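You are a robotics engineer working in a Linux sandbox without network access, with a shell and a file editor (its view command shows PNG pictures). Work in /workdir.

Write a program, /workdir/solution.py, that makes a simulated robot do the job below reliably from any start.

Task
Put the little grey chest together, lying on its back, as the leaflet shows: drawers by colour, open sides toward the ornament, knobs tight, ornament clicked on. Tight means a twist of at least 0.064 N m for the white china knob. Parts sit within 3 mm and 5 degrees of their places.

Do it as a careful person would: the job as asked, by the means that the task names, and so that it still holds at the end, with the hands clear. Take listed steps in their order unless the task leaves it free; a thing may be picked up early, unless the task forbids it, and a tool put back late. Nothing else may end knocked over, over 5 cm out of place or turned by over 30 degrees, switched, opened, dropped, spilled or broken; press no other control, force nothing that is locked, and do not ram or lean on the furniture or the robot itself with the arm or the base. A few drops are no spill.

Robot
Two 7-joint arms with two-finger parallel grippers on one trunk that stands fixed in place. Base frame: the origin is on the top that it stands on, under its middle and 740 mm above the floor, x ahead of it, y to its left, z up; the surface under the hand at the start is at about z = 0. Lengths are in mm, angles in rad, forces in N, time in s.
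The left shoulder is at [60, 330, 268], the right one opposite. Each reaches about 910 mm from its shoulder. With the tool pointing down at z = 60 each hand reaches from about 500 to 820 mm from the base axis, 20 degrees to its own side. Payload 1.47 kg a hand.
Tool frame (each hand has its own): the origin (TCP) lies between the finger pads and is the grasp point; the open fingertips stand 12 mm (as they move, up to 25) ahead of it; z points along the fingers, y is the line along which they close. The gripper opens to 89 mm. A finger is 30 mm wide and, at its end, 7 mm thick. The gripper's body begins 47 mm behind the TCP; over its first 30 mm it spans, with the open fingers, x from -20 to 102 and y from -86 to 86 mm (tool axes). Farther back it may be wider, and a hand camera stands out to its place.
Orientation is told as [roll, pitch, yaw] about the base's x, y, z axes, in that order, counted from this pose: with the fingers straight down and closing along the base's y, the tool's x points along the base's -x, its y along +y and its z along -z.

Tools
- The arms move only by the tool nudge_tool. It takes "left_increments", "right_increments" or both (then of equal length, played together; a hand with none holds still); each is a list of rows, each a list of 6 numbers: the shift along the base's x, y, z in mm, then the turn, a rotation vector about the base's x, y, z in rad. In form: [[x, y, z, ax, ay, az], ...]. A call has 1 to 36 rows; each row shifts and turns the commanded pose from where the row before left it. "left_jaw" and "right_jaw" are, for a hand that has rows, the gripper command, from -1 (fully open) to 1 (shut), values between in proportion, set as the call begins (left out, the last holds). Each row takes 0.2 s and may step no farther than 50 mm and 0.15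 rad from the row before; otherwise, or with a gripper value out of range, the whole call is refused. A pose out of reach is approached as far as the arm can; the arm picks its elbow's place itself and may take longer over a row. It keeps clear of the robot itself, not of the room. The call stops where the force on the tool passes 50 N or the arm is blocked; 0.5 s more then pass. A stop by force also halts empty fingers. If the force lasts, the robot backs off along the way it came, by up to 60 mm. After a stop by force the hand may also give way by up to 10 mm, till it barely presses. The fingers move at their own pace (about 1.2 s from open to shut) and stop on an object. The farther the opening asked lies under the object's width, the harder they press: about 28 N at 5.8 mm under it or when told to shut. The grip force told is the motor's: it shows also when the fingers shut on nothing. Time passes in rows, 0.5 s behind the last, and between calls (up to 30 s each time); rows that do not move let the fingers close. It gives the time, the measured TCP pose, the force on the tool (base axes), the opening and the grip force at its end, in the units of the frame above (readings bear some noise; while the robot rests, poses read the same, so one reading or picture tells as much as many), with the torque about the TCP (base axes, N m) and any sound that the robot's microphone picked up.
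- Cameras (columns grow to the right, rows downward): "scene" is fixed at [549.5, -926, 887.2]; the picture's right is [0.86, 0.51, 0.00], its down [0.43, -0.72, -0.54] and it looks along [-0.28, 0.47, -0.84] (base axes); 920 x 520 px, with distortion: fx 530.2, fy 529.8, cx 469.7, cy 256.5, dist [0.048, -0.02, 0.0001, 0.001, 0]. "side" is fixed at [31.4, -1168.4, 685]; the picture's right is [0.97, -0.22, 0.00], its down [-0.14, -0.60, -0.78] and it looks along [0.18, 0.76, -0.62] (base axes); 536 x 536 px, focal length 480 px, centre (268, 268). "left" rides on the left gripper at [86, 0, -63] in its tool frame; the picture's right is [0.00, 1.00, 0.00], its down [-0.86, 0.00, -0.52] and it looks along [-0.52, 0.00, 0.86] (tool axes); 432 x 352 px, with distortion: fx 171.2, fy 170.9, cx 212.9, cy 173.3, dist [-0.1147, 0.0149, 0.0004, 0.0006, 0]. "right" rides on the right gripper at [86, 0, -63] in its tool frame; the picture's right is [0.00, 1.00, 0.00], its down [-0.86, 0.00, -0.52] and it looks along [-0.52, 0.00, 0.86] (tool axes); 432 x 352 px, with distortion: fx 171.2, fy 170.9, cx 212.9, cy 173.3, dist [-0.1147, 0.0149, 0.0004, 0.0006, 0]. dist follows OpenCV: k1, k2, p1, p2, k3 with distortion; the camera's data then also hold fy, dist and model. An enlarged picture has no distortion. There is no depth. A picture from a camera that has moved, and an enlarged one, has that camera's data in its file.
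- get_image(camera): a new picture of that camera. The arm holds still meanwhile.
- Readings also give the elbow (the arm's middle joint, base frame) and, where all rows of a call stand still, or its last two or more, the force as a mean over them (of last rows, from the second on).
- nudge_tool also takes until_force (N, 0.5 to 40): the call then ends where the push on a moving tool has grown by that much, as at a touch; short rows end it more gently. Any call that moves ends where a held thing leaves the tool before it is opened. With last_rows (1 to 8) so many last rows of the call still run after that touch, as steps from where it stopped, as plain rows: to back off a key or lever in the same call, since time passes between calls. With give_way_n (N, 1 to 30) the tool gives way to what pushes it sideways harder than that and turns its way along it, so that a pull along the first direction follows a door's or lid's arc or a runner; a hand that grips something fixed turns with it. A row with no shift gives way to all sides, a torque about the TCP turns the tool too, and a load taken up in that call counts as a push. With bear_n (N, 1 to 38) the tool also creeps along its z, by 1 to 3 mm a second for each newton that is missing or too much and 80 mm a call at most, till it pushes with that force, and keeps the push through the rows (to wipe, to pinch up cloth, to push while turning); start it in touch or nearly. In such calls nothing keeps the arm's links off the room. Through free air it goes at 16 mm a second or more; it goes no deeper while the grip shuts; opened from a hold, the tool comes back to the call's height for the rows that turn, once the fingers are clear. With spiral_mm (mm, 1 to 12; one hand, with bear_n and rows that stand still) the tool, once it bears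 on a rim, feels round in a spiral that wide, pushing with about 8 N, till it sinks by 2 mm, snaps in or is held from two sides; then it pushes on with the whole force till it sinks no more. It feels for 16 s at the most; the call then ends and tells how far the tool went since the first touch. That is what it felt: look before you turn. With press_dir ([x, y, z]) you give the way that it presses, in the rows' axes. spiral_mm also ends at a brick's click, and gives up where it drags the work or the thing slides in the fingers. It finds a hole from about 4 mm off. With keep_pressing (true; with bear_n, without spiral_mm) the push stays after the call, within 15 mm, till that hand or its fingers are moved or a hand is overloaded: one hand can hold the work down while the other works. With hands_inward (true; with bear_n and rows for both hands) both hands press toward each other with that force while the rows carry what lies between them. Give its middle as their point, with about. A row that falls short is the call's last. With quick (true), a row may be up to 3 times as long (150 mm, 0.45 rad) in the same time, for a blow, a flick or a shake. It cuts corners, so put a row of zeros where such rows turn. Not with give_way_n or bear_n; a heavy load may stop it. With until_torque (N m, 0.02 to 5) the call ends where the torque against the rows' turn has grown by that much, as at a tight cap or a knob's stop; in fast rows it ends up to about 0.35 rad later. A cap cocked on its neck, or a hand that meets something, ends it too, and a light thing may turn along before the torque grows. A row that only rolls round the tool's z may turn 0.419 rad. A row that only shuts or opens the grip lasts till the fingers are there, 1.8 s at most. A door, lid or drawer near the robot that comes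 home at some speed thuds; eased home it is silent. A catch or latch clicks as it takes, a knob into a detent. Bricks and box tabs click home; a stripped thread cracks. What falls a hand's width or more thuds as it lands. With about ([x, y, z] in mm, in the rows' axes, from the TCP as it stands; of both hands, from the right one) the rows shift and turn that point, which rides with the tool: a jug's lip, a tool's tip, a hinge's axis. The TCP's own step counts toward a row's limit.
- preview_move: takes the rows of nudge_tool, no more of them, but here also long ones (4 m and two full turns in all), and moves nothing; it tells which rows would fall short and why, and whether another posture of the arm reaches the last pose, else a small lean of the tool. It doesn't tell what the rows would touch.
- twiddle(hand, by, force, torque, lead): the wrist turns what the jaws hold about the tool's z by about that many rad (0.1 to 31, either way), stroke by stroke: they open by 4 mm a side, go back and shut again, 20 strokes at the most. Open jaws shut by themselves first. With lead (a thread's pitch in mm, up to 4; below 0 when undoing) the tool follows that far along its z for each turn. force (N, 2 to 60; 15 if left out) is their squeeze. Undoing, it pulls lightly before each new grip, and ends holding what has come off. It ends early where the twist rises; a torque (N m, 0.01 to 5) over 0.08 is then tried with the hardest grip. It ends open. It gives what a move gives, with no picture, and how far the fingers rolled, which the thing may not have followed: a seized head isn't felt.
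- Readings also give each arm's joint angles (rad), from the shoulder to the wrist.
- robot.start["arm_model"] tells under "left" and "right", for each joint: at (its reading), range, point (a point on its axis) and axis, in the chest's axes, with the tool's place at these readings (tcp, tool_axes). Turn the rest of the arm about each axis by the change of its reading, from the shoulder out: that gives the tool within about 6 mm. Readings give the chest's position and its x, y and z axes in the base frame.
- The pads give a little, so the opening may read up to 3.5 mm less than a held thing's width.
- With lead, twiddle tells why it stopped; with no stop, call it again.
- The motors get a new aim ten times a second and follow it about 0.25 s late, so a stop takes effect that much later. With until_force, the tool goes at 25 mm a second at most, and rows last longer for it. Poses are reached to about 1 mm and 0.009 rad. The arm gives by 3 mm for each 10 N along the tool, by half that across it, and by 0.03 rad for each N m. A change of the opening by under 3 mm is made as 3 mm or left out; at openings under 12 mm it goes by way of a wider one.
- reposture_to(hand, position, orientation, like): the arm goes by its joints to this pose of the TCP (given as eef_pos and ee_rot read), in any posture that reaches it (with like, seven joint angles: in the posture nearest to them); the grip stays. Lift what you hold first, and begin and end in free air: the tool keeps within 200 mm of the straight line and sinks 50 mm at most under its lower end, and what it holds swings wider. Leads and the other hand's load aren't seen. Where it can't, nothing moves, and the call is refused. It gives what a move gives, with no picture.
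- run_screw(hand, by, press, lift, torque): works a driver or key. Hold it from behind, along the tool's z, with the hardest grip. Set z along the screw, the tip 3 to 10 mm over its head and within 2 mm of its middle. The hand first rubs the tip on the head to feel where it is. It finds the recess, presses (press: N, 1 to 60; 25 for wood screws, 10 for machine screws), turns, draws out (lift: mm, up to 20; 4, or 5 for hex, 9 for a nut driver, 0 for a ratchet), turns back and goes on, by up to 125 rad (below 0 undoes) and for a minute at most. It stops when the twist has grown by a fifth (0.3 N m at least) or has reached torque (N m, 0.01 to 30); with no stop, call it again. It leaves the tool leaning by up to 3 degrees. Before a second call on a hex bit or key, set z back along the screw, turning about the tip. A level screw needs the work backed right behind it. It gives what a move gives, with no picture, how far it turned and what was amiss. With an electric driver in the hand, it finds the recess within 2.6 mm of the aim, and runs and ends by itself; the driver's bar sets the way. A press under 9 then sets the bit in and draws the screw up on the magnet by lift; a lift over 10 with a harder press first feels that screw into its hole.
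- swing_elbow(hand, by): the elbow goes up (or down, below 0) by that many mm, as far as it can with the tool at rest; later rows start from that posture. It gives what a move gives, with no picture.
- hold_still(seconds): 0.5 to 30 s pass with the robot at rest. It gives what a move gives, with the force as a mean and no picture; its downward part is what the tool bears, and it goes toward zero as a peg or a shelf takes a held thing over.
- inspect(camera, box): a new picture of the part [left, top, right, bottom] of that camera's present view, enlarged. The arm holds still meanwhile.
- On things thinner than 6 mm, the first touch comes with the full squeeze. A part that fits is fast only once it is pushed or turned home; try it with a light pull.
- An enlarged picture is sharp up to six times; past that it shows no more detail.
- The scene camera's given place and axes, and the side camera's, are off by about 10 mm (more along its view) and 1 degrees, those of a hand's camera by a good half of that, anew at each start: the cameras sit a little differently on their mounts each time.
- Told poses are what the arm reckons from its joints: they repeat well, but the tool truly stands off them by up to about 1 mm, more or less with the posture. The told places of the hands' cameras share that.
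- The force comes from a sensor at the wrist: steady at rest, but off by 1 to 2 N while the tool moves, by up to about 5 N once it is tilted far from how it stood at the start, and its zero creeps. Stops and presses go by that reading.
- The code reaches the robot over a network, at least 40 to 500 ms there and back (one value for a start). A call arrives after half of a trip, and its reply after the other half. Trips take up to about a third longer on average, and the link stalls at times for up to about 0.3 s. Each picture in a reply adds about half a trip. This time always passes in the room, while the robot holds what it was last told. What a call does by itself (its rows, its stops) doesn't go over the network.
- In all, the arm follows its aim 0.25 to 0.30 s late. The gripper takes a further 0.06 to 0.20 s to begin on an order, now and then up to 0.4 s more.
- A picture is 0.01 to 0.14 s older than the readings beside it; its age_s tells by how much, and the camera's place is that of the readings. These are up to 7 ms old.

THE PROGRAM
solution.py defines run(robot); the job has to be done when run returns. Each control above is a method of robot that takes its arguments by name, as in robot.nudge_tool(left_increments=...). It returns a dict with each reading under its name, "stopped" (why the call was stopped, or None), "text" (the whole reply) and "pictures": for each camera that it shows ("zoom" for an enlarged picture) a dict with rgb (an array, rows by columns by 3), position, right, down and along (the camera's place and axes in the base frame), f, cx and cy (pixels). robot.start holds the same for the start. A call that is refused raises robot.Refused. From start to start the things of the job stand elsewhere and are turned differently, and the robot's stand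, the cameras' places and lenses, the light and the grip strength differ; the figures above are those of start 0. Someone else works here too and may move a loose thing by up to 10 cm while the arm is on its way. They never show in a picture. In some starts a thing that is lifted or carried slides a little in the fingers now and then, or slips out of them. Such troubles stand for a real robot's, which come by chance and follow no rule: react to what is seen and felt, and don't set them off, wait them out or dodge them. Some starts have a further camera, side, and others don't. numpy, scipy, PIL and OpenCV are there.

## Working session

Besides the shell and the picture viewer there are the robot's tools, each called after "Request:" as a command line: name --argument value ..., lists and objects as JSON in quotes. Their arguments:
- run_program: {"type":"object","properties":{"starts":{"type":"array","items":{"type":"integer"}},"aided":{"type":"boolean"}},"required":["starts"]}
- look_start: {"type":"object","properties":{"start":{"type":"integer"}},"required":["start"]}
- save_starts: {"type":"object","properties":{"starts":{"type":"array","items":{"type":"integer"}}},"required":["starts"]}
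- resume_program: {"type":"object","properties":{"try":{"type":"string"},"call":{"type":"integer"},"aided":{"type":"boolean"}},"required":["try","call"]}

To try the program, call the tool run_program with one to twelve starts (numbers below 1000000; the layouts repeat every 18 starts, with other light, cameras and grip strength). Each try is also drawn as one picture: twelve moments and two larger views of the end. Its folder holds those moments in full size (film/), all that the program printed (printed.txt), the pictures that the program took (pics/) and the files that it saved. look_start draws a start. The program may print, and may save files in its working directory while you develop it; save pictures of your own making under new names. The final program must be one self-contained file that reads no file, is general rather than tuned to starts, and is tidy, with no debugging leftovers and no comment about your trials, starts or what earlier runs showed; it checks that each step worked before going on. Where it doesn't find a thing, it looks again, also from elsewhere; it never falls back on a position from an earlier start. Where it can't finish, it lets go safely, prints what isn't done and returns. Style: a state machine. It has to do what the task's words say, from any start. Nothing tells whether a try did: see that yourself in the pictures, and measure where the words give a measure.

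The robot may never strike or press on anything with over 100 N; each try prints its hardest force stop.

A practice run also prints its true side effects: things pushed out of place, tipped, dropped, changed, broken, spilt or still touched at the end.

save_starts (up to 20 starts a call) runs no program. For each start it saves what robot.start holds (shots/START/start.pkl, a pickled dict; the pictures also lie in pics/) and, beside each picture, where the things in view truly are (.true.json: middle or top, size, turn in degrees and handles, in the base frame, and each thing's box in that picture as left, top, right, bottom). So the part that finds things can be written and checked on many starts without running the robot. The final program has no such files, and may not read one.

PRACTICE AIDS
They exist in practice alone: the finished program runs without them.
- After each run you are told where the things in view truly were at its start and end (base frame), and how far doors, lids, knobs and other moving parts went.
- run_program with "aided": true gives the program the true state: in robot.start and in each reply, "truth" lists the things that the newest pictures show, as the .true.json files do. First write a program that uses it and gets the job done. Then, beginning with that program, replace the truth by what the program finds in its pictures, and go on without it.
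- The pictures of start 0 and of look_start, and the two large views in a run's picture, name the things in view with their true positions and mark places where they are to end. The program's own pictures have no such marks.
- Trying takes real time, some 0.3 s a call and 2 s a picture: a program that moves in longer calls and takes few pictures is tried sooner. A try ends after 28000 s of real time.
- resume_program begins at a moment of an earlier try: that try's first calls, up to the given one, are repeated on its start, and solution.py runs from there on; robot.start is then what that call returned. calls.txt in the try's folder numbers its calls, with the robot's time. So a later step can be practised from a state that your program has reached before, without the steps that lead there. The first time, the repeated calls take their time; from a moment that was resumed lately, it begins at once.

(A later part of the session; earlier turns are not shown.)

```bash
cd /workdir && cat src/00_head.py src/10_geom.py src/15_shapes.py
```

```text
"""Puts the little grey chest together as its leaflet shows.

Lengths are in mm, angles in rad, forces in N; poses are 4 x 4 matrices in the base frame.
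"""

import itertools
import math
from contextlib import contextmanager, suppress
from dataclasses import dataclass, field, replace
from enum import Enum, auto

import cv2
import numpy as np
from scipy import ndimage
from scipy.spatial.transform import Rotation


# ---------------------------------------------------------------- geometry

X, Y, Z = np.eye(3)


def turn(vector):
    """The rotation matrix of a rotation vector."""
    return cv2.Rodrigues(np.asarray(vector, float))[0]


def turn_of(matrix):
    """The rotation vector of a rotation matrix."""
    return Rotation.from_matrix(matrix).as_rotvec()


def frame(place=(0, 0, 0), rotation=None):
    pose = np.eye(4)
    pose[:3, 3] = place
    if rotation is not None:
        pose[:3, :3] = rotation
    return pose


def flat(x, y, z, yaw):
    """A level pose."""
    return frame((x, y, z), turn(Z * yaw))


def inverse(pose):
    return frame(-pose[:3, :3].T @ pose[:3, 3], pose[:3, :3].T)


def put(pose, points):
    return np.asarray(points, float) @ pose[:3, :3].T + pose[:3, 3]


def shifted(pose, by):
    return frame(pose[:3, 3] + by, pose[:3, :3])


def yaw_of(pose):
    return math.atan2(pose[1, 0], pose[0, 0])


def wrap(angle):
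    return (angle + math.pi) % math.tau - math.pi


def norm(vector):
    return float(np.linalg.norm(vector))


def heading(angle):
    return np.array([math.cos(angle), math.sin(angle), 0.0])


def bearing(vector):
    return math.atan2(vector[1], vector[0])


def pointing_down(place, camera_side, lean=0.0):
    """A tool pose; a positive lean tips the hand's body toward its camera's side."""
    return frame(place, turn(Z * camera_side) @ turn(Y * lean) @ np.diag([1.0, -1.0, -1.0]))


def difference(goal, pose):
    """The shift and the turn, in base axes, that take a pose to a goal."""
    return np.r_[goal[:3, 3] - pose[:3, 3], turn_of(goal[:3, :3] @ pose[:3, :3].T)]


def changed(pose, change):
    """A pose after a shift and a turn in base axes."""
    return frame(pose[:3, 3] + change[:3], turn(change[3:]) @ pose[:3, :3])


def slid(pose, fitted):
    """A pose that lies as it did, but at the place and heading of a fitted one."""
    return changed(pose, difference(fitted, pose) * [1, 1, 0, 0, 0, 1])


def apart(goal, pose, lever):
    """How far two poses differ, as seen from points `lever` mm round them."""
    return norm(difference(goal, pose) * [1, 1, 1, lever, lever, lever])


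def unit(vectors):
    return vectors / np.maximum(np.linalg.norm(vectors, axis=-1, keepdims=True), 1e-9)


# ---------------------------------------------------------------- the parts and the leaflet's plan

@dataclass(eq=False)
class Shape:
    """A part's form, with its origin under its middle as it stands in the finished chest."""
    boxes: list                                   # (low, high) corners of its solid pieces
    lines: list = field(default_factory=list)     # the ends of its straight edges
    rounds: list = field(default_factory=list)    # points on its convex, round pieces

    def __post_init__(self):
        self.boxes = np.array(self.boxes, float)
        self.lines = np.array(self.lines, float).reshape(-1, 2, 3)
        self.low, self.high = self.boxes[:, 0].min(axis=0), self.boxes[:, 1].max(axis=0)
        self.middle, self.half = (self.low + self.high) / 2, (self.high - self.low) / 2
        self.levers = np.hypot(np.roll(self.half, 1), np.roll(self.half, 2))    # its reach round each of its axes
        self.corners = self.surround(0)

    def surround(self, margin):
        """The corners of a box that stands off it by a margin."""
        return np.array(list(itertools.product(*zip(self.low - margin, self.high + margin))))

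    def pieces(self):
        """The points that span each of its convex pieces."""
        return self.rounds + [np.array(list(itertools.product(*box.T))) for box in self.boxes if len(self.lines)]

    def balls(self):
        """Balls (x, y, z, radius) that fill the box round it."""
        grid = [np.linspace(low, high, 2 + int((high - low) / 18)) for low, high in zip(self.low, self.high)]
        return np.array([(*point, 8) for point in itertools.product(*grid)])

    def lying(self, up):
        """Its pose on the bench, its middle over the origin, with this direction of its own pointing up."""
        axis = np.cross(up, Z)
        rotation = turn(unit(axis if norm(axis) else X) * math.atan2(norm(axis), up[2]))
        foot = (np.vstack(self.pieces()) @ rotation[2]).min()
        return frame(np.r_[-(rotation @ self.middle)[:2], -foot], rotation)


def chain(*points):
    return list(zip(points, points[1:]))


def mirrored(lines, axis=0):
    return lines + [np.array(line, float) * (1 - 2 * np.eye(3)[axis]) for line in lines]


def prism(outline, half):
    """The edges of a board with this (x, z) outline, which is mirrored in x."""
    face = chain(*[(x, half, z) for x, z in outline])
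    return mirrored(mirrored(face, 1) + [((x, -half, z), (x, half, z)) for x, z in outline if x])


def lathe(profile, x=0.0, y=0.0):
    angles = np.arange(72) * math.tau / 72
    return np.array([(x + radius * math.cos(a), y + radius * math.sin(a), z) for z, radius in profile for a in angles])


RIM, FLOOR, FRONT = 71.0, 5.0, 75.0
PEGS = (32.0, 70.5)
CHEST = Shape(
    boxes=[((-104, -66, 0), (104, 86, FLOOR)), ((-104, -66, 0), (104, -53, RIM)), ((-104, 53, 0), (104, 86, RIM)),
           ((-104, -66, 0), (-93, 86, RIM)), ((93, -66, 0), (104, 86, RIM)), ((-111, 86, 0), (111, 94, 78))],
    lines=mirrored(
        mirrored(chain((0, 53, RIM), (28.5, 53, RIM), (28.5, 53, FLOOR))
                 + chain((35.5, 53, FLOOR), (35.5, 53, RIM), (93, 53, RIM), (93, 3.5, RIM), (93, 3.5, FLOOR)), 1)
        + chain((0, -66, RIM), (104, -66, RIM), (104, 86, RIM))
        + chain((104, -66, RIM), (104, -66, 0), (104, 86, 0))),
    rounds=[lathe([(RIM, 2.5), (76.6, 2.5), (78, 1.1)], side * PEGS[0], PEGS[1]) for side in (-1, 1)])
LONG_DIVIDER = Shape(
    boxes=[((-95.25, -3, 0), (95.25, 3, 33)), ((-28.5, -3, 0), (28.5, 3, 66)),
           ((-95.25, -3, 0), (-35.5, 3, 66)), ((35.5, -3, 0), (95.25, 3, 66))],
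    lines=prism([(0, 0), (95.25, 0), (95.25, 66), (35.5, 66), (35.5, 33), (28.5, 33), (28.5, 66), (0, 66)], 3))
SHORT_DIVIDER = Shape(
    boxes=[((-55.25, -3, 33), (55.25, 3, 66)), ((-55.25, -3, 0), (-3.5, 3, 66)), ((3.5, -3, 0), (55.25, 3, 66))],
    lines=prism([(0, 33), (3.5, 33), (3.5, 0), (55.25, 0), (55.25, 66), (0, 66)], 3))
DRAWER = Shape(
    boxes=[((-28.25, -24.25, 62), (28.25, 24.25, 70)), ((-28.25, -24.25, 0), (28.25, 21.25, 62))],
    lines=mirrored(
        chain((0, -24.25, 70), (28.25, -24.25, 70), (28.25, 24.25, 70), (0, 24.25, 70))
        + chain((28.25, 24.25, 70), (28.25, 24.25, 62), (0, 24.25, 62))
        + chain((28.25, -24.25, 70), (28.25, -24.25, 0), (28.25, 21.25, 0), (0, 21.25, 0))
        + chain((28.25, 21.25, 0), (28.25, 21.25, 62)) + chain((0, -24.25, 0), (28.25, -24.25, 0))
        + chain((0, 21.25, 4), (24.25, 21.25, 4), (24.25, 21.25, 62))),
    rounds=[lathe([(70, 3), (78, 3), (79, 2)])])
KNOB = Shape(
    boxes=[((-12, -12, 0), (12, 12, 25))],
    rounds=[lathe([(13.5, 11.9), (21.9, 11.9), (23.7, 10.2), (25, 4)]), lathe([(22.2, 11.75)]),
            lathe([(0, 9.4), (4, 9.4)])])
RACK = Shape(boxes=[((-45, -56, 0), (45, 56, 24))], lines=prism([(0, 24), (45, 24)], 56))
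ORNAMENT = Shape(
    boxes=[((-50, -11, 0), (50, 11, 11.5))],
    lines=prism([(0, 0), (50, 0), (50, 11.5), (0, 11.5)], 11))

# A colour is its (red over green, blue over green) logarithm, taken against the table's.
COLOURS = {"pink": (0.47, 0.19), "purple": (0.37, 0.53), "blue": (-0.32, 0.53), "teal": (-0.82, 0.04),
           "green": (-0.43, -0.50), "yellow": (0.20, -0.83), "wood": (0.27, -0.40), "gold": (0.22, -0.58)}


def joined(pieces):
    """One shape made of (shape, pose) pieces that stand square to each other."""
    return Shape(boxes=[np.sort(put(pose, box), axis=0) for shape, pose in pieces for box in shape.boxes],
                 lines=[put(pose, line) for shape, pose in pieces for line in shape.lines])


@dataclass(eq=False)
class Hold:
    """Where the pads pinch a part, the line along which they close, and how far apart they then are."""
    centre: tuple
    across: np.ndarray
    width: float

    @property
    def opening(self):
        return self.width + 16


@dataclass(eq=False)
class Kind:
    """How parts of one kind lie, are held and go into the chest."""
    shape: Shape
    holds: list         # in which it can be put into its seat
    spare_holds: list   # in which it can only be moved about
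    rests: list         # the ways it may lie: what points up, and how many quarter turns set it upright
    twins: tuple        # the turns about its z that leave it the same
    stands: float       # the height of its foot before it is first taken
    entry: float        # the height of its foot where it first meets its seat
    hover: float        # the gap above that from which the seat is sighted
    floor: float        # how low the fingertips may go over the chest
    home: float         # how deep it has to go before it is let go
    press: tuple        # the x on it and the fingers' opening at which its top is pressed and felt

    def all_rests(self):
        """Each pose in which it may lie: as it is supplied, and on the bare bench."""
        return [frame(Z * self.stands)] + [self.shape.lying(up) for up, _ in self.rests[not self.stands:]]

    def nearest_rest(self, pose):
        """Of the ways it may lie, that nearest to a pose."""
        return max(self.rests, key=lambda rest: unit(rest[0]) @ pose[2, :3])

    def nearest_twin(self, pose, other):
        """Of the poses in which a part would look just as in this one, that nearest to another."""
        twins = [turn_of(pose[:3, :3].T @ other[:3, :3])[2]] if len(self.twins) > 2 else self.twins
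        return min((pose @ flat(0, 0, 0, twin) for twin in twins), key=lambda twin: apart(twin, other, 100))


ENDS, ALL_ROUND = (0, math.pi), tuple(np.arange(12) * math.tau / 12)
BOARD_RESTS = [(Z, 0), (X, 1), (-X, 1), (Y, 2), (-Y, 2)]
LONG_DIVIDERS, SHORT_DIVIDERS = (
    Kind(shape, holds=[Hold((0, 0, 56), Y, 6)],
         spare_holds=[Hold((x, 0, z), *grip) for x in (-far, far) for z, grip in ((33, (Z, 66)), (45, (Y, 6)))],
         rests=BOARD_RESTS, twins=ENDS, stands=8, entry=RIM, hover=7, floor=RIM + 1.5, home=38, press=(press, 0))
    for shape, far, press in ((LONG_DIVIDER, 70, 0), (SHORT_DIVIDER, 38, 22)))
DRAWERS = Kind(
    DRAWER, holds=[Hold((0, 0, 62), X, 56.5)],
    spare_holds=[Hold((0, 0, 63), Y, 48.5), Hold((0, -2, 20), X, 56.5)],
    rests=[(Z, 0), (X, 1), (-X, 1), (Y, 1), (0.048 * Z - Y, 1), (0.37 * Y - Z, 2), (-0.37 * Y - Z, 2)],
    twins=(0,), stands=0, entry=RIM, hover=9, floor=FRONT + 1.5, home=30, press=(0, 20))
KNOBS = Kind(
    KNOB, holds=[Hold((0, 0, 17), heading(angle), 24) for angle in ALL_ROUND[:6]],
    spare_holds=[Hold((0, 0, 13.5), heading(angle), 24) for angle in ALL_ROUND[:6]],
    rests=[(Z, 0), (X + 0.26 * Z, 1), (X, 1), (-Z, 2)],
    twins=ALL_ROUND, stands=0, entry=FRONT + 9, hover=17, floor=FRONT + 2, home=2.2, press=(0, 0))
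ORNAMENTS = Kind(
    ORNAMENT, holds=[Hold((0, 0, 10), Y, 22)],
    spare_holds=[Hold((x, 0, z), *grip) for x in (-33, 33) for z, grip in ((6, (Z, 12)), (10, (Y, 22)))],
    rests=BOARD_RESTS, twins=ENDS, stands=0, entry=78, hover=9, floor=79, home=2.0, press=(0, 0))


@dataclass(eq=False)
class Part:
    name: str
    kind: Kind
    colour: str
    seat: np.ndarray            # its place in the chest's frame, whose y points to the ornament
    pose: np.ndarray = None     # where it was last seen
    seated: bool = False
    done: bool = False


def leaflet():
    """The parts, in the order of the leaflet's steps."""
    cells = {"green": (64, 28), "yellow": (0, 28), "pink": (-64, 28),
             "purple": (64, -28), "blue": (0, -28), "teal": (-64, -28)}
    return ([Part("long divider", LONG_DIVIDERS, "wood", flat(0, 0, FLOOR, 0))]
            + [Part(f"{side} short divider", SHORT_DIVIDERS, "wood", flat(x, 0, FLOOR, math.pi / 2))
               for side, x in (("right", 32), ("left", -32))]
            + [Part(f"{colour} drawer", DRAWERS, colour, flat(*at, FLOOR, 0)) for colour, at in cells.items()]
            + [Part(f"{colour} drawer's knob", KNOBS, "white", flat(*at, FRONT, 0)) for colour, at in cells.items()]
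            + [Part("ornament", ORNAMENTS, "gold", flat(0, PEGS[1], RIM, 0))])
```

```bash
cd /workdir && cat src/20_arm.py src/25_room.py
```

```text
# ---------------------------------------------------------------- the arms

class Setback(Exception):
    """A step did not work out; the message tells what was seen or felt."""


class Blocked(Setback):
    """An arm did not get where it was sent."""


class Lost(Setback):
    """A part is not where it was thought to be."""


class Cramped(Setback):
    """No hand has room to take a part where it lies."""


class ChestLost(Setback):
    """The chest is not where it was thought to be."""


def fingertips_ahead(width):
    """How far the fingertips stand ahead of the TCP; the fingers swing on 55 mm links."""
    return math.sqrt(55 ** 2 - (width / 2 - 8.9) ** 2) - 29.44


def hand_balls(width):
    """Balls (x, y, z, radius) in the tool frame that fill the hand and its camera."""
    tip, half = fingertips_ahead(width), width / 2
    balls = [(86, 0, -69, 22), (62, 0, -98, 16), (0, 0, -78, 34), (0, 0, -115, 50), (0, 0, -170, 48)]
    for side in (-1, 1):
        for x in (-11.5, 0, 11.5):
            balls += [(x, side * (half + 3.5), tip - back, 3.5) for back in (3.5, 10)]
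            balls += [(x * 0.8, side * (half + 5.5), tip - back, 5.5) for back in (19, 28)]
        balls += [(x, side * (half + 9), tip - 42, 10) for x in (-6, 6)]
        balls += [(0, side * (half + 14), tip - 58, 17), (0, side * (half / 2 + 42), -68, 21)]
    return np.array(balls)


def carried(pose, balls):
    return np.c_[put(pose, balls[:, :3]), balls[:, 3]]


def lowest(balls):
    return (balls[:, 2] - balls[:, 3]).min()


def between(start, end, count, radius):
    return np.c_[np.linspace(start, end, count), np.full(count, radius)]


class Arm:
    """One arm: its readings, its kinematics and its plain moves."""

    # The forearm's roll picks the posture; rolled over, the hand gets close to its own base.
    ROLLS = (0.0, 0.3, -0.3, 2.65, -2.65, 0.9, -0.9, 1.6, -1.6)

    def __init__(self, robot, name):
        self.robot, self.name, self.reply = robot, name, robot.start
        model = robot.start["arm_model"][name]
        trunk = frame(robot.start["chest position"], np.array(robot.start["chest axes"]).T)
        self.rest = np.array(model["at"], float)
        self.low, self.high = np.array(model["range"], float).T
        self.points = put(trunk, model["point"])
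        self.axes = np.array(model["axis"], float) @ trunk[:3, :3].T
        self.axes /= np.linalg.norm(self.axes, axis=1, keepdims=True)
        self.tool = trunk @ frame(model["tcp"], Rotation.from_matrix(np.array(model["tool_axes"]).T).as_matrix())
        self.base = self.points[0] * [1, 1, 0]
        self.side = np.sign(self.base[1])
        self.column = between(self.base + 20 * Z, self.points[0], 7, 52)
        self.aim = self.pose        # where the tool would stand if its joints did not stick
        self.mount = np.eye(4)      # how its camera truly sits against the told pose
        self.view = None            # its camera's last whole picture
        self.load = None            # the part in its fingers
        self.taken = None           # that part's pose in the tool frame as it was taken
        self.held = None            # and as it was last measured
        self.gripped = 0.0          # the opening on that part
        self.way_in = None          # the Reach by which it came down to the bench

    def reading(self, what):
        return np.array(self.reply[f"{self.name}_{what}"], float)

    @property
    def pose(self):
        rotation = Rotation.from_euler("xyz", self.reading("ee_rot")).as_matrix()
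        return frame(self.reading("eef_pos"), rotation * [-1, 1, -1])

    @property
    def joints(self):
        return self.reading("joint angles")

    @property
    def width(self):
        return float(self.reading("width"))

    def forward(self, joints):
        """The tool's pose and each joint's point and axis at these joint angles."""
        rotation, place, points, axes = np.eye(3), np.zeros(3), [], []
        for point, axis, angle in zip(self.points, self.axes, joints - self.rest):
            points.append(rotation @ point + place)
            axes.append(rotation @ axis)
            rotation = rotation @ turn(axis * angle)
            place = points[-1] - rotation @ point
        return frame(place, rotation) @ self.tool, np.array(points), np.array(axes)

    def within_range(self, joints):
        return (joints > self.low + 0.03).all() and (joints < self.high - 0.03).all() and joints[3] > 0.35

    def solve(self, goal, roll, seed=None):
        """Joint angles for a tool pose with this roll of the forearm, or None."""
        fresh = seed is None
        if fresh:
            out = bearing(goal[:3, 3] - 150 * goal[:3, 2] - self.base) * self.axes[0, 2]
            swivel = -0.9 * np.sign(roll)
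            rolled_over = (out - swivel, -0.4, swivel, 2.6, roll, -0.7, 0)
            seed = np.array(rolled_over if abs(roll) > 2 else (out, -0.1, 0, 2.0, roll, 1.0, 0), float)
            pose, _, axes = self.forward(seed)
            seed[6] += difference(goal, pose)[3:] @ axes[6]
        joints, free = np.array(seed), [0, 1, 2, 3, 5, 6]
        for _ in range(30):
            pose, points, axes = self.forward(joints)
            error = difference(goal, pose) * [1, 1, 1, 300, 300, 300]
            if norm(error) < 0.3:
                joints[[0, 2, 6]] = wrap(joints[[0, 2, 6]]) if fresh else joints[[0, 2, 6]]
                return joints if self.within_range(joints) and abs(joints[2]) < 1.9 else None
            slope = np.hstack([np.cross(axes, pose[:3, 3] - points), axes * 300])[free]
            step = np.linalg.solve(slope @ slope.T + 25 * np.eye(6), slope @ error)
            joints[free] += step / max(1, 2 * abs(step).max())
        return None

    def links(self, joints):
        """Nine balls round the shoulder and the upper arm, then those round the forearm and the wrist."""
        pose, points, axes = self.forward(joints)
        up = 70 * unit(points[2] - points[1])
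        return np.vstack([between(cheek, cheek + up, 2, 68) for cheek in points[1] + np.outer((-40, 40), axes[1])]
                         + [between(points[1], points[2], 5, 70), between(points[3], points[4], 6, 65),
                            between(points[5], pose[:3, 3] - 235 * pose[:3, 2], 2, 52)])

    def body(self):
        """Balls round all of the arm as it stands, but for its camera and the slit that it sees through."""
        hand = hand_balls(max(self.width, 20))[2:]
        return np.vstack([self.column, self.links(self.joints), carried(self.pose, hand)])

    def load_balls(self):
        """Balls in the tool frame that fill what the fingers hold."""
        return carried(self.held, self.load.kind.shape.balls()) if self.load else np.zeros((0, 4))

    def call(self, control, expected=None, **arguments):
        """Calls one of the robot's controls and makes sure that the fingers still have their load."""
        self.reply = getattr(self.robot, control)(**arguments)
        if expected is None or self.reply["stopped"] or apart(expected, self.pose, 100) > 3:
            self.aim = self.pose
        else:
            self.aim = changed(expected, difference(self.pose, expected) * [0.4, 0.4, 0.4, 0.2, 0.2, 0.2])
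        if self.load and self.width < self.gripped - 2.5:
            part, self.load = self.load, None
            part.pose = self.pose @ self.held
            raise Lost(f"the {part.name} left the fingers")
        return self.reply

    def rows(self, rows, opening=None, **options):
        """Plays rows of increments; an opening in mm, if given, is set as they begin."""
        options[f"{self.name}_increments"] = np.asarray(rows, float).tolist()
        if opening is not None:
            options[f"{self.name}_jaw"] = float(np.clip(1 - opening / 44.4, -1, 1))
        return self.call("nudge_tool", changed(self.aim, np.sum(rows, axis=0)), **options)

    def step(self, change, pace=25.0, **options):
        """Shifts and turns the tool in even rows of at most `pace` mm; tells whether it went all the way."""
        count = math.ceil(max(norm(change[:3]) / pace, norm(change[3:]) / 0.12, 1))
        for first in range(0, count, 36):
            if self.rows([change / count] * min(count - first, 36), **options)["stopped"]:
                return False
        return True

    def move(self, goal, pace=25.0, **options):
        return self.step(difference(goal, self.aim), pace, **options)

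    def sink_to(self, height, pace, **options):
        return self.step(np.r_[0, 0, height - self.aim[2, 3], 0, 0, 0], pace, **options)

    def go(self, goal, pace=25.0, **options):
        """A straight move that has to get there."""
        if not self.move(goal, pace, **options) or apart(goal, self.pose, 100) > 6:
            raise Blocked(f"the {self.name} hand fell short: {self.reply['stopped'] or 'out of reach'}")

    def settle(self, goal, points, within):
        """Sends the tool to a pose again and again, till these points on it stand right as seen from above."""
        for _ in range(5):
            self.move(goal, 4)
            if np.linalg.norm((put(self.pose, points) - put(goal, points))[:, :2], axis=1).max() < within:
                return

    def set_opening(self, opening):
        self.rows([np.zeros(6)], opening)

    def legs(self, start, end):
        """Postures on the way to `end`, so close that between them the tool keeps near the straight line."""
        path = np.array([self.forward(joints)[0][:3, 3] for joints in np.linspace(start, end, 9)])
        astray = np.linalg.norm(path - np.linspace(path[0], path[-1], 9), axis=1).max()
        if astray < 170 and path[:, 2].min() > path[[0, -1], 2].min() - 35:
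            return [end]
        return self.legs(start, (start + end) / 2) + self.legs((start + end) / 2, end)

    def reposture(self, end, last_pose=None, halvings=3):
        """Goes by the joints to a posture; `last_pose` is the tool's exact pose there, if that matters."""
        for joints in self.legs(self.joints, end):
            goal = last_pose if joints is end and last_pose is not None else self.forward(joints)[0]
            angles = Rotation.from_matrix(goal[:3, :3] * [-1, 1, -1]).as_euler("xyz")
            try:
                self.call("reposture_to", goal, hand=self.name, position=goal[:3, 3].tolist(),
                          orientation=angles.tolist(), like=joints.tolist())
            except self.robot.Refused:
                note("   refused", halvings, self.joints.round(2), joints.round(2))  #DEV
                if not halvings:
                    raise
                self.reposture((self.joints + joints) / 2, None, halvings - 1)
                self.reposture(joints, goal, halvings - 1)
            if apart(goal, self.pose, 100) > 10:
                raise Blocked(f"the {self.name} arm stopped on its way: {self.reply['stopped']}")


# ---------------------------------------------------------------- room to move

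TRAVEL = 240.0      # the TCP's height for crossing the bench
STAND_OFF = 85.0    # from this far back along the tool a thing is looked at and approached
BERTH = 20.0        # with less between its own parts, the robot may refuse a move

# Boxes as (pose, low, high): the walls, and the foot, plate and pole of the robot's mast.
FIXTURES = [(np.eye(4), (650, -2000, 0), (900, 2000, 2000)), (np.eye(4), (-2000, 900, 0), (2000, 1200, 2000)),
            (np.eye(4), (-46, -46, 0), (46, 46, 85)), (np.eye(4), (-120, -31, 83), (66, 31, 106)),
            (frame((0, 0, 100), turn(Y * -0.2)), (-18, -18, 0), (18, 18, 900))]


def leaflet_gap(balls):
    """How far balls are from the strip along the wall where leaflets lean back on their stands."""
    x, y, z, radius = balls.T
    foot = np.interp(y, (-400, -320), (380, 470))
    return (np.maximum((foot - x) * 0.87 + z * 0.5, z - 280) - radius).min()


def ball_gap(balls, others):
    apart = np.linalg.norm(balls[:, None, :3] - others[None, :, :3], axis=2)
    return (apart - balls[:, None, 3] - others[None, :, 3]).min()


@dataclass
class Reach:
    """An arm's way down to a pose: high above the bench, then just short of the pose, then at it."""
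    arm: Arm
    joints: np.ndarray      # the posture at `high`
    high: np.ndarray
    near: np.ndarray
    goal: np.ndarray
    merit: float


class Room:
    """What one arm has to keep clear of: the fixtures, these (shape, pose) things, itself and the other arm."""

    def __init__(self, arm, other, other_joints, things):
        self.arm, self.bases = arm, (arm.base, other.base)
        self.columns = np.vstack([arm.column, other.column]) + [0, 0, 0, 23]
        self.other = np.vstack([other.column, other.links(other_joints),
                                carried(other.forward(other_joints)[0], hand_balls(89))])
        boxes = FIXTURES + [(pose, *box) for shape, pose in things for box in shape.boxes]
        self.frames = np.array([inverse(pose) for pose, _, _ in boxes])
        self.low, self.high = (np.array([box[k] for box in boxes], float)[:, None] for k in (1, 2))

    def gap(self, balls):
        local = balls[:, :3] @ self.frames[:, :3, :3].transpose(0, 2, 1) + self.frames[:, None, :3, 3]
        out = np.maximum(self.low - local, local - self.high)
        away = np.linalg.norm(np.maximum(out, 0), axis=2) + np.minimum(out.max(axis=2), 0)
        return (away - balls[:, 3]).min()

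    def posture_gaps(self, joints, hand):
        """The gaps between the arm's links and things, the hand and its own arm, and the two arms."""
        links = self.arm.links(joints)
        return (min(self.gap(links), lowest(links)),
                min(ball_gap(hand, np.vstack([self.columns, links[:9]])), 250 * (3.1 - joints[3])),
                ball_gap(np.vstack([hand, links]), self.other))

    def overhead(self, pose):
        """The pose brought up to the height for crossing, and out from the arms' bases and the mast."""
        place = pose[:3, 3] * [1, 1, 0]
        for base, least in ((self.bases[0], 210), (self.bases[1], 240), (np.zeros(3), 130)):
            place = base + unit(place - base) * max(norm(place - base), least)
        return frame(place + Z * max(pose[2, 3], TRAVEL), pose[:3, :3])

    def reach(self, goal, opening, beyond, rolls):
        """The way down to a pose and on through the poses `beyond` it, or None if there is none."""
        near = goal @ frame((0, 0, -STAND_OFF))
        high = self.overhead(near)
        poses = [high, frame((high + near)[:3, 3] / 2, goal[:3, :3]), near,
                 goal @ frame((0, 0, -55)), goal @ frame((0, 0, -25)), goal, *beyond]
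        if max(norm(pose[:3, 3] - 220 * pose[:3, 2] - self.arm.points[1]) for pose in poses) > 800:
            return None
        hands = [carried(pose, hand_balls(opening)) for pose in poses]
        swept = np.vstack(hands)
        gap = self.gap(swept)
        if gap < 2 or lowest(swept) < 0.5 or ball_gap(swept, self.columns) < 0:
            return None
        for roll in rolls:
            postures, berth = [], BERTH
            for pose, hand in zip(poses, hands):
                joints = self.arm.solve(pose, roll, postures[-1] if postures else None)
                gaps = [-1] if joints is None else self.posture_gaps(joints, hand)
                if min(gaps) < 0:
                    break
                postures.append(joints)
                berth = min(berth, *gaps)
            else:
                stretch = max(0.0, 1.1 - min(joints[3] for joints in postures))
                merit = (min(gap, 22) + 0.4 * min(leaflet_gap(swept), 15) + 1.5 * (berth - BERTH)
                         - 5 * abs(roll) - 25 * stretch)
                return Reach(self.arm, postures[0], high, near, goal, merit)
        return None

    def gaps(self, joints, balls):
        """In a posture for crossing: the gap to anything solid, and that to the leaflets' strip."""
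        hand = carried(self.arm.forward(joints)[0], balls)
        links, own, other = self.posture_gaps(joints, hand)
        return np.array([min(self.gap(hand), links, own - BERTH, other - 2 * BERTH, lowest(hand) - 90), leaflet_gap(hand)])

    def drawn_in(self, joints):
        """A posture like this one with the hand higher and at an easy distance from its base."""
        pose = self.arm.forward(joints)[0]
        out = (pose[:3, 3] - self.arm.base) * [1, 1, 0]
        place = self.arm.base + unit(out) * np.clip(norm(out), 250, 330) + Z * 340
        return self.arm.solve(frame(place, pose[:3, :3]), joints[4], joints)

    def ways(self, end, balls):
        """Lists of postures that take the arm, with these balls round its hand, safely to a posture."""
        start, chance = self.arm.joints, np.random.default_rng(0)
        least = np.minimum(np.minimum(self.gaps(start, balls), self.gaps(end, balls)) - 8, 12)

        def free(*way):
            if any(joints is None or not self.arm.within_range(joints) for joints in way[1:]):
                return False
            postures = [joints for a, b in chain(*way) for joints in np.linspace(a, b, 2 + int(abs(b - a).max() / 0.12))]
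            return all((self.gaps(joints, balls) > least).all() for joints in chance.permutation(postures))

        first, last = self.drawn_in(start), self.drawn_in(end)
        yield from (way + [end] for way in ([], [first], [last], [first, last]) if free(start, *way, end))
        branches = [[start]]
        for count in range(1200):
            branch = branches[chance.integers(len(branches))] if count > 150 else branches[0]
            via = branch[-1] + chance.uniform(0, 0.8) * (end - branch[-1]) + chance.normal(0, 0.35, 7)
            if free(branch[-1], via):
                branches += [branch + [via]] if len(branch) < 3 else []
                if free(via, end):
                    yield branch[1:] + [via, end]
```

```bash
cd /workdir && cat src/40_bench.py src/50_plan.py src/55_crew.py
```

```text
# ---------------------------------------------------------------- what is known of the bench

NEARLY = STANDING * [1, 1, 0.3, 0.5, 0.5, 0.4]          # for a thing that has been seen before
FIRM = STANDING * [0.15, 0.15, 0.5, 0.4, 0.4, 0.06]     # for a thing whose pose is all but known


def region_round(pose, reach):
    return np.clip(pose[:2, 3] + [[-reach], [reach]], *TABLE)


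def nearest_views(views, shape, pose, count=3):
    middle = put(pose, [shape.middle])
    showing = [view for view in views if view.sees(middle, 12)[0]]
    return sorted(showing, key=lambda view: norm(view.pose[:3, 3] - middle[0]))[:count]


class Bench:
    """Where the chest and its parts were last seen."""

    def __init__(self, bases):
        self.bases = bases
        self.chest = None
        self.parts = leaflet()
        self.rack = None
        self.floor_plan = self.bare = None

    def assembly(self, without=None):
        return joined([(CHEST, np.eye(4))] + [(part.kind.shape, part.seat) for part in self.parts
                                              if part.seated and part is not without])

    def loose(self, without=None):
        return [(RACK, self.rack)] * (self.rack is not None) + [
            (part.kind.shape, part.pose) for part in self.parts
            if not part.seated and part.pose is not None and part is not without]

    def things(self, without=None):
        return ([] if self.chest is None else [(self.assembly(without), self.chest)]) + self.loose(without)

    def find_chest(self, views, region=TABLE):
        """Looks for the chest in these views and tells whether it is there."""
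        shape = self.assembly()
        found = Plan(views, RIM, region, 4).match(CHEST, np.eye(4), "grey", np.arange(0, math.tau, 0.08), 3)
        fits = [fit(nearest_views(views, shape, pose, 1), shape, pose, STANDING * [1.5, 1.5, 3, 1, 1, 0.5])
                for score, pose in found if score > 0.75 * found[0][0]]
        best = max(fits, key=lambda one: one.support, default=None)
        note("   chest", np.array([s for s, _ in found]), np.array([f.support for f in fits]))  #DEV
        if best and best.support > 0.5:
            self.chest = slid(np.eye(4), best.pose)
        return bool(best and best.support > 0.5)

    def taken(self, place, part):
        """Whether a place lies within the outline of the chest, of another part or of an arm's base."""
        for shape, pose in self.things(part):
            local = put(inverse(pose), place)[:2]
            if shape is not RACK and (abs(local - shape.middle[:2]) < shape.half[:2] + 8).all():
                return True
        return any(norm((place - base)[:2]) < 80 for base in self.bases)

    def best_fit(self, part, views, guess, slack=STANDING):
        """Fits a part near a guess, trying each way round that looks alike from above."""
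        upright, middle = guess[2, 2] > 0.99, frame(put(guess, part.kind.shape.middle))
        count = (4 if part.kind is DRAWERS else 1) if upright else 2
        guesses = [middle @ flat(0, 0, 0, k * math.tau / count) @ inverse(middle) @ guess for k in range(count)]
        slack = slack if upright else np.maximum(slack, [0, 0, 1.5, 0.04, 0.04, 0])
        fits = [(fit(views, part.kind.shape, pose, slack, self.things(part)), pose) for pose in guesses]
        best, pose = max(fits, key=lambda one: one[0].evidence)
        best.pose = slid(pose, best.pose)
        return best

    def candidates(self, part, views, region, rests, plans, if_taken):
        """The places where these views may show a loose part in one of these rests, as (score, fit), the best first.

        `plans` stores the views' plans by their height. Where some other thing lies, a score is multiplied by `if_taken`.
        """
        kind, shape, found = part.kind, part.kind.shape, []
        for rest in rests:
            top = round(put(rest, np.vstack(shape.pieces()[kind is DRAWERS:]))[:, 2].max() - 3 * (kind is KNOBS))
            plans[top] = plans.get(top) or Plan(views, top, region)
            yaws = [0] if kind is KNOBS and abs(rest[2, 2]) > 0.99 else np.arange(0, math.pi, 4 / shape.high[0])
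            for score, pose in plans[top].match(shape, rest, part.colour, yaws, 14):
                place = put(pose, shape.middle)
                score *= ramp(-norm(place - self.chest[:3, 3]), -1500, -450) * (if_taken if self.taken(place, part) else 1)
                found += [(score, pose, place)] if score > 0.4 else []
        found.sort(key=lambda one: -one[0])
        while found:
            alike = [one for one in found if norm((one[2] - found[0][2])[:2]) < 28]
            found = [one for one in found if not any(one is other for other in alike)]
            fits = [self.best_fit(part, nearest_views(views, shape, pose), pose) for _, pose, _ in alike]
            note("   find", part.name, [(round(a[0], 2), round(f.support, 2), f.count, f.pose[2, :3].round(1).tolist()) for a, f in zip(alike, fits)])  #DEV
            yield alike[0][0], max(fits, key=lambda one: one.evidence + 0.06 * one.count * (one.pose[2, 2] > 0.99))

    def find(self, part, views, region, rests, plans):
        """Looks in these views for a loose part that lies in one of these rests, and tells whether it is there."""
        for score, best in self.candidates(part, views, region, rests, plans, 0):
            if best.support > max(0.3, 1.05 - score) and not self.taken(put(best.pose, part.kind.shape.middle), part):
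                part.pose = best.pose
                return True
        return False

    def make_out(self, part, wide, close, guess):
        """Finds just how a part lies near a guess, from wide and enlarged views, and tells whether it is there."""
        kind, shape, others = part.kind, part.kind.shape, self.things(part)
        place = put(guess, shape.middle)
        if kind is KNOBS:
            guesses = [flat(*place[:2], 0, yaw) @ rest for rest in kind.all_rests()
                       for yaw in ALL_ROUND[:1 if abs(rest[2, 2]) > 0.99 else 6]]
            fits = [self.best_fit(part, wide + close, pose, STANDING * [0.6, 0.6, 1, 1, 1, 1.5]) for pose in guesses]
            note("   knob", [(round(one.support, 2), round(one.evidence), one.pose[2, :3].round(1).tolist()) for one in sorted(fits, key=lambda one: -one.evidence)[:4]])  #DEV
            best = max(fits, key=lambda one: one.evidence)
        else:
            best = fit_anyhow(wide, close, shape, part.colour, guess, others)
            place, rest = put(best.pose, shape.middle), shape.lying(kind.nearest_rest(best.pose)[0])
            resting = slid(flat(*place[:2], 0, yaw_of(best.pose @ inverse(rest))) @ rest, best.pose)
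            best.pose = resting if apart(resting, best.pose, 60) < 3 else best.pose
        twins = [thing for thing in others if thing[0] is shape]
        if best.support < 0.52 or inside(put(best.pose, shape.middle), twins, -2):
            return False
        part.pose = best.pose
        return True

    def find_all(self, views):
        """Finds the parts as they are supplied, the rack under the dividers, and where the bench is bare."""
        plans = {}
        for part in self.parts:
            self.find(part, views, TABLE, part.kind.all_rests()[:1], plans)
        racked = [part.pose for part in self.parts if part.kind.stands and part.pose is not None]
        if len(racked) == 3:
            self.rack = flat(*np.mean(racked, axis=0)[:2, 3], 0, yaw_of(racked[0]))
        self.floor_plan = Plan(views, 0, TABLE, 5)
        bare = self.floor_plan.mean(lambda tones: likeness(tones, "table")) > 0.45
        self.bare = (ndimage.distance_transform_edt(bare) - ndimage.distance_transform_edt(~bare)) * self.floor_plan.cell
        self.floor_plan.layers = None  #DEV

    def openness(self, points):
        """How far round each point the bench was bare at first; below zero where something lay."""
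        cells = (points[:, :2] - self.floor_plan.origin) / self.floor_plan.cell
        return ndimage.map_coordinates(self.bare, cells.T[::-1], order=1, mode="nearest")

    def free_spots(self):
        """The places that were bare for a good way round, those in easy reach first."""
        spots = self.floor_plan.places[::6, ::6][self.bare[::6, ::6] > 35]
        spots = spots[(abs(spots[:, 0] - 290) < 190) & (abs(spots[:, 1]) < 700)]
        return sorted(spots, key=lambda spot: norm(spot - [300, 0, 0]))


# ---------------------------------------------------------------- choosing an arm and a grip

LEANS = (0, 0.3, -0.3, 0.55, -0.55, 0.8, -0.8, -1.05)
STEEPEST = (1.2, 1.65)      # the tool's greatest lean from straight down to take a part, and to put it down
DRAG = 40.0                 # how far a part is drawn over the bench at a time


def grips(pose, holds, leans=(0,)):
    """The ways to take a part that lies in this pose, as (hold, the tool's pose in the part's frame)."""
    for hold, side, lean in itertools.product(holds, (1, -1), leans):
        across = side * pose[:3, :3] @ hold.across
        if abs(across[2]) < 0.8:
            along = unit(across[2] * across - Z)
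            pinch = frame(put(pose, hold.centre), np.c_[np.cross(across, along), across, along] @ turn(Y * -lean))
            yield hold, inverse(pose) @ pinch @ frame(Z * (6 - fingertips_ahead(hold.width)))


def lean_of(pose):
    return math.acos(np.clip(-pose[2, 2], -1, 1))


def short_of_bench(pose, hold):
    """By how much the tool has to stay above a pose for its shut fingers to be 1 mm clear of the bench."""
    return max(0.0, 1 - lowest(carried(pose, hand_balls(hold.width))))


def at_entry(part, seat, twin=0.0):
    """A part's pose as it first meets a seat."""
    return seat @ flat(0, 0, part.kind.entry - part.seat[2, 3], twin)


@dataclass
class Errand:
    """How a part is to be taken, and where it is then put: into its seat or aside on the bench."""
    hold: Hold
    grip: np.ndarray
    pick: Reach
    place: Reach = None
    twin: float = 0.0
    aside: np.ndarray = None

    @property
    def merit(self):
        """Room at both ends counts for it; turning the joints, above all rolling the forearm over, against."""
        return self.pick.merit + self.place.merit - abs(self.pick.joints - self.place.joints) @ [1, 1, 1, 1, 8, 1, 1]


class Planner:
    """Finds errands that the arms have room for."""

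    def __init__(self, arms, bench):
        self.arms, self.bench = arms, bench
        self.parked = {arm: arm.solve(pointing_down(arm.base + 500 * heading(2.3 * arm.side) + 330 * Z,
                                                    2.3 * arm.side), 0.0) for arm in arms}
        self.failed = []    # reaches that the arm could not follow

    def other(self, arm):
        return self.arms[arm is self.arms[0]]

    def room(self, arm, things):
        return Room(arm, self.other(arm), self.parked[self.other(arm)], things)

    def reach(self, room, goal, opening, beyond=(), like=0.0, rolls=Arm.ROLLS):
        """Like Room.reach, but with the forearm's roll near `like`, and not in a way that has failed before."""
        nearby = [old for old in self.failed if old.arm is room.arm and apart(old.goal, goal, 0) < 25
                  and norm(old.goal[:3, 2] - goal[:3, 2]) < 0.2]
        rolls = [roll for roll in rolls[:5 if goal[2, 2] < -0.99 else None]
                 if sum(1 + (apart(old.goal, goal, 100) < 40) for old in nearby if abs(old.joints[4] - roll) < 1) < 2]
        reach = room.reach(goal, opening, beyond, sorted(rolls, key=lambda roll: abs(roll - like) > 2))
        if reach:
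            reach.merit -= 15 * len(nearby)
        return reach

    def to_seat(self, part, errand, known=None):
        """The errand with the best way on into the part's seat, or None; `known` stores the ways by their turn."""
        room, like = self.room(errand.pick.arm, self.bench.loose(part)), errand.pick.joints[4]
        errands, known = [], {} if known is None else known
        rolls = Arm.ROLLS[:3 if part.kind is KNOBS else None]       # rolled over, the wrist has no room to screw
        for twin in part.kind.twins:
            goal = at_entry(part, self.bench.chest @ part.seat, twin) @ errand.grip
            key = round(math.degrees(yaw_of(goal))) % 360, round(like)
            if key not in known:
                beyond = [shifted(goal, Z * max(part.seat[2, 3] - part.kind.entry, -55))]
                beyond += [beyond[0] @ flat(0, 0, 0, roll) for roll in (0.6, 1.2, 1.8, 2.5) if part.kind is KNOBS]
                known[key] = self.reach(room, goal, errand.hold.opening, beyond, like, rolls)
            errands += [replace(errand, place=known[key], twin=twin, aside=None)] if known[key] else []
        return max(errands, default=None, key=lambda one: one.merit)

    def straight(self, part, pose):
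        """The best errand that takes a part from this pose right into its seat, or None."""
        errands = []
        for arm in self.arms:
            room, known = self.room(arm, self.bench.things(part)), {}
            for hold, grip in grips(np.eye(4), part.kind.holds):
                pick = lean_of(pose @ grip) < STEEPEST[0] and self.reach(room, pose @ grip, hold.opening)
                errands.append(pick and self.to_seat(part, Errand(hold, grip, pick), known))
        return max(filter(None, errands), default=None, key=lambda one: one.merit)

    def takes(self, part, pose, left):
        """Grips in which a part can be turned from a pose to a rest with so many turns left, as (merit, errand, rest)."""
        kind = part.kind
        rests = [kind.shape.lying(up) for up, turns in kind.rests if turns == left]
        for arm in self.arms:
            room, itself = self.room(arm, self.bench.things(part)), self.room(arm, [(kind.shape, pose)])
            for (hold, deepest), rest in itertools.product(grips(pose, kind.holds + kind.spare_holds, LEANS), rests):
                leans = np.array([lean_of(pose @ deepest), lean_of(rest @ deepest)])
                if abs(rest[2, :3] @ hold.across) > 0.15 or (leans > STEEPEST).any():
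                    continue
                for back in (0, 2, 3.5, 5.5):
                    grip = deepest @ frame(-Z * back)
                    hand, fall = carried(pose @ grip, hand_balls(hold.opening)), short_of_bench(rest @ grip, hold)
                    pick = (short_of_bench(pose @ grip, hold) < 1 and fall < 6 and itself.gap(hand) > 1
                            and self.reach(room, pose @ grip, hold.opening))
                    if pick:
                        clutter = np.clip(hand[:, 3] - self.bench.openness(hand), 0, 40) @ (hand[:, 2] < 120) / len(hand)
                        cost = 8 * leans @ leans + back + 2 * fall + 8 * (hold in kind.spare_holds) + clutter
                        yield pick.merit - cost, Errand(hold, grip, pick), rest
                        break

    def to_bench(self, part, errand, rest):
        """The errand with a way on to a free spot, where the part can lie in this rest and be taken on from, or None."""
        bench, shape, turns = self.bench, part.kind.shape, part.kind.nearest_rest(rest)[1]
        room = self.room(errand.pick.arm, bench.things(part))
        spots = [spot for spot in bench.free_spots() if min(norm(spot - base) for base in room.bases) > 230
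                 and room.gap(np.array([[*spot[:2], 30, 0]])) > 55]
        for spot in spots[:6] + spots[6:60:5]:
            errands = []
            for pose in (flat(*spot, yaw) @ rest for yaw in np.arange(8) * math.tau / 8):
                balls = carried(pose, shape.balls())
                if room.gap(balls) > 17 and bench.openness(balls).min() > 5:
                    goal = shifted(pose @ errand.grip, Z * short_of_bench(pose @ errand.grip, errand.hold))
                    place = self.reach(room, goal, errand.hold.opening, like=errand.pick.joints[4])
                    errands += [replace(errand, place=place, aside=pose)] if place else []
            for best in sorted(errands, key=lambda one: -one.merit)[:3]:
                if (any(take[1].pick.merit > 5 for take in self.takes(part, best.aside, turns - 1)) if turns
                        else self.straight(part, best.aside)):
                    return best
        return None

    def by_way_of_bench(self, part, left):
        """The best errand that puts a part out in the open, in a rest with so many turns left, or None."""
        takes = sorted(self.takes(part, part.pose, left), key=lambda take: -take[0])
        return next(filter(None, (self.to_bench(part, errand, rest) for _, errand, rest in takes[:8])), None)

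    def errand(self, part):
        """How to take a part to its seat or, failing that, as near to upright in the open as it can be brought."""
        errand = self.straight(part, part.pose)
        for left in range(3 if not errand else 1 if errand.pick.merit < 5 else 0):
            detour = self.by_way_of_bench(part, left)
            if detour and (not errand or detour.pick.merit > errand.pick.merit + 15):
                return detour
        if not errand:
            self.failed.clear()
            raise Cramped(f"no hand has room to take the {part.name}")
        return errand

    def drags(self, part):
        """Ways to draw a part clear of its neighbours, the best first, as (the reach to just over its top, the shift)."""
        shape, pose, ways = part.kind.shape, part.pose, []
        axis = np.argmax(abs(pose[2, :3]) / shape.half)
        normal = pose[:3, axis] * np.sign(pose[2, axis])
        spot = put(pose, shape.middle) + normal * shape.half[axis]
        level = bearing(np.cross(normal, Z) if normal[2] < 0.97 else pose[:3, axis - 1])
        rooms = [self.room(arm, self.bench.things(part)) for arm in self.arms]
        for shift in (DRAG * heading(level + k * math.tau / 8) for k in range(8)):
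            corners = put(pose, shape.corners) + shift
            gaps = [rooms[0].gap(np.r_[corner, 0][None]) for corner in corners]
            merit = (np.minimum(gaps, 40).mean() + np.clip(self.bench.openness(corners), -40, 40).mean() / 2
                     - 2 * abs(normal @ shift))
            goals = [pointing_down(spot + 16 * Z, level + side, lean) @ frame(-Z * fingertips_ahead(0))
                     for side, lean in itertools.product(np.arange(4) * math.tau / 4, (0, 0.5, -0.5))]
            reaches = (self.reach(room, goal, 0, [shifted(goal, shift - 16 * Z)]) for goal in goals for room in rooms)
            best = max(filter(None, reaches), default=None, key=lambda reach: reach.merit - 20 * lean_of(reach.goal))
            ways += [(merit, best, shift)] if best else []
        return [way[1:] for way in sorted(ways, key=lambda way: -way[0])]


# ---------------------------------------------------------------- looking and crossing

# From where a hand looks over its half of the bench: x, distance from the middle, side of its camera.
STATIONS = [(240, 580, math.pi), (380, 700, 0), (380, 380, 0), (380, 90, 0), (250, 130, math.pi)]


class Crew:
    """Both arms, with what they know of the bench: they take pictures and get about above it."""

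    def __init__(self, robot):
        self.robot = robot
        self.arms = [Arm(robot, name) for name in ("left", "right")]
        self.bench = Bench([arm.base for arm in self.arms])
        self.planner = Planner(self.arms, self.bench)

    def robot_balls(self):
        return np.vstack([arm.body() for arm in self.arms])

    def look(self, arm, masked=()):
        """A picture of a hand's camera, in which the robot and these further balls are left out."""
        picture = self.robot.get_image(camera=arm.name)["pictures"][arm.name]
        arm.view = View(picture, arm.mount, np.vstack([self.robot_balls(), *masked]))
        return arm.view

    def look_closely(self, arm, points):
        """Enlarged pictures of the part of the last one that shows these points; two if it is tall."""
        size, views = arm.view.size, []
        pixels = np.clip(arm.view.pixels(points), 0, size)
        low, high = pixels.min(axis=0), pixels.max(axis=0)
        width, height = (high - low) / size
        count = 2 if height > max(0.5, 1.5 * width) else 1
        half = size / 2 * np.clip(max(width, height / count), 0.18, 0.8)
        for k in range(count):
            middle = np.clip(low + (high - low) * [0.5, (k + 0.5) / count], half, size - half)
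            box = np.rint(np.r_[middle - half, middle + half]).astype(int).tolist()
            picture = self.robot.inspect(camera=arm.name, box=box)["pictures"]["zoom"]
            views.append(View(picture, arm.mount, self.robot_balls()))
        return views

    def look_from(self, arm, pose):
        """A picture with the tool in this pose, or None if the arm has no room for that."""
        joints = next((joints for joints in (arm.solve(pose, roll) for roll in Arm.ROLLS[:3])
                       if joints is not None), None)
        room = self.planner.room(arm, self.bench.things(arm.load))
        if joints is None or (room.gaps(joints, hand_balls(89)) < 15).any():
            return None
        self.park(self.planner.other(arm))
        try:
            self.cross(arm, joints, pose)
        except Blocked:
            return None
        return self.look(arm, carried(arm.pose, arm.load_balls()))

    def look_round(self, arm, place, sides):
        """Pictures of a place from close above, with the camera on these sides of it as seen from the arm's base."""
        toward = bearing(place - arm.base)
        easier = heading(toward) * np.sign(330 - norm((place - arm.base)[:2]))
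        for side in toward + np.array(sides):
            poses = (shifted(pointing_down(place, side, lean) @ frame(-Z * 135),
                             25 * heading(side) + back * easier + 20 * Z * (back > 0))
                     for lean, back in itertools.product((0, 0.3), (0, 70, 140, 210)))
            yield from itertools.islice(filter(None, (self.look_from(arm, pose) for pose in poses)), 1)

    def stations(self, arm):
        return [pointing_down((x, y * arm.side, 330), side) for x, y, side in STATIONS]

    def sweep(self, last):
        """Ever more pictures of the bench, beginning near a pose, each time with the region that they cover."""
        stations = sorted(((arm, pose) for arm in self.arms for pose in self.stations(arm)),
                          key=lambda station: norm(station[1][:3, 3] - last[:3, 3]))
        views = []
        for some, region in ((stations[:2], region_round(last, 260)), (stations[2:4], region_round(last, 400)),
                             (sorted(stations[4:], key=lambda station: station[1][1, 3]), TABLE)):
            views += filter(None, [self.look_from(*station) for station in some])
            yield views, region

    def rise(self, arm):
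        """Takes a hand back up the way it came down."""
        reach = arm.way_in
        if reach:
            sunk = put(inverse(reach.near), arm.pose[:3, 3])[2]
            if sunk > 5:
                arm.move(shifted(arm.aim, -sunk * reach.near[:3, 2]), 14)
            if norm(reach.high[:3, 3] - arm.pose[:3, 3]) > 20:
                arm.move(frame(reach.high[:3, 3], arm.aim[:3, :3]))
        arm.way_in = None

    def cross(self, arm, joints, goal=None):
        """Brings an arm to a posture high above the bench."""
        self.rise(arm)
        other = self.planner.other(arm)
        room = Room(arm, other, other.joints, self.bench.things(arm.load))
        balls = np.vstack([hand_balls(arm.width), arm.load_balls()])
        for passed in range(3):
            for way in itertools.islice(room.ways(joints, balls), passed, passed + 1):
                with suppress(self.robot.Refused):
                    for posture in way:
                        arm.reposture(posture, goal if posture is joints else None)
                    return
        raise Blocked(f"the {arm.name} arm finds no way across")

    def park(self, arm):
        if abs(arm.joints - self.planner.parked[arm]).max() > 0.3:
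            self.cross(arm, self.planner.parked[arm])

    @contextmanager
    def following(self, reach):
        """Notes a reach as failed if the arm is blocked meanwhile."""
        try:
            yield
        except Blocked:
            self.planner.failed.append(reach)
            raise

    def come_near(self, reach):
        """Brings a hand down to where it stands off from a pose."""
        arm = reach.arm
        self.park(self.planner.other(arm))
        with self.following(reach):
            self.cross(arm, reach.joints, reach.high)
            rows = [difference(b, a).tolist() for a, b in ((arm.aim, reach.near), (reach.near, reach.goal))]
            if self.robot.preview_move(**{f"{arm.name}_increments": rows}).get(f"{arm.name} hand would fall short"):
                raise Blocked(f"the {arm.name} arm cannot go down from this posture")
            arm.way_in = reach
            left = reach.high[:3, 3] - reach.near[:3, 3]
            if norm(left) > 70:
                arm.go(shifted(reach.near, 40 * unit(left)))
            if norm(left) > 15:
                arm.go(reach.near, 10, until_force=15)
```

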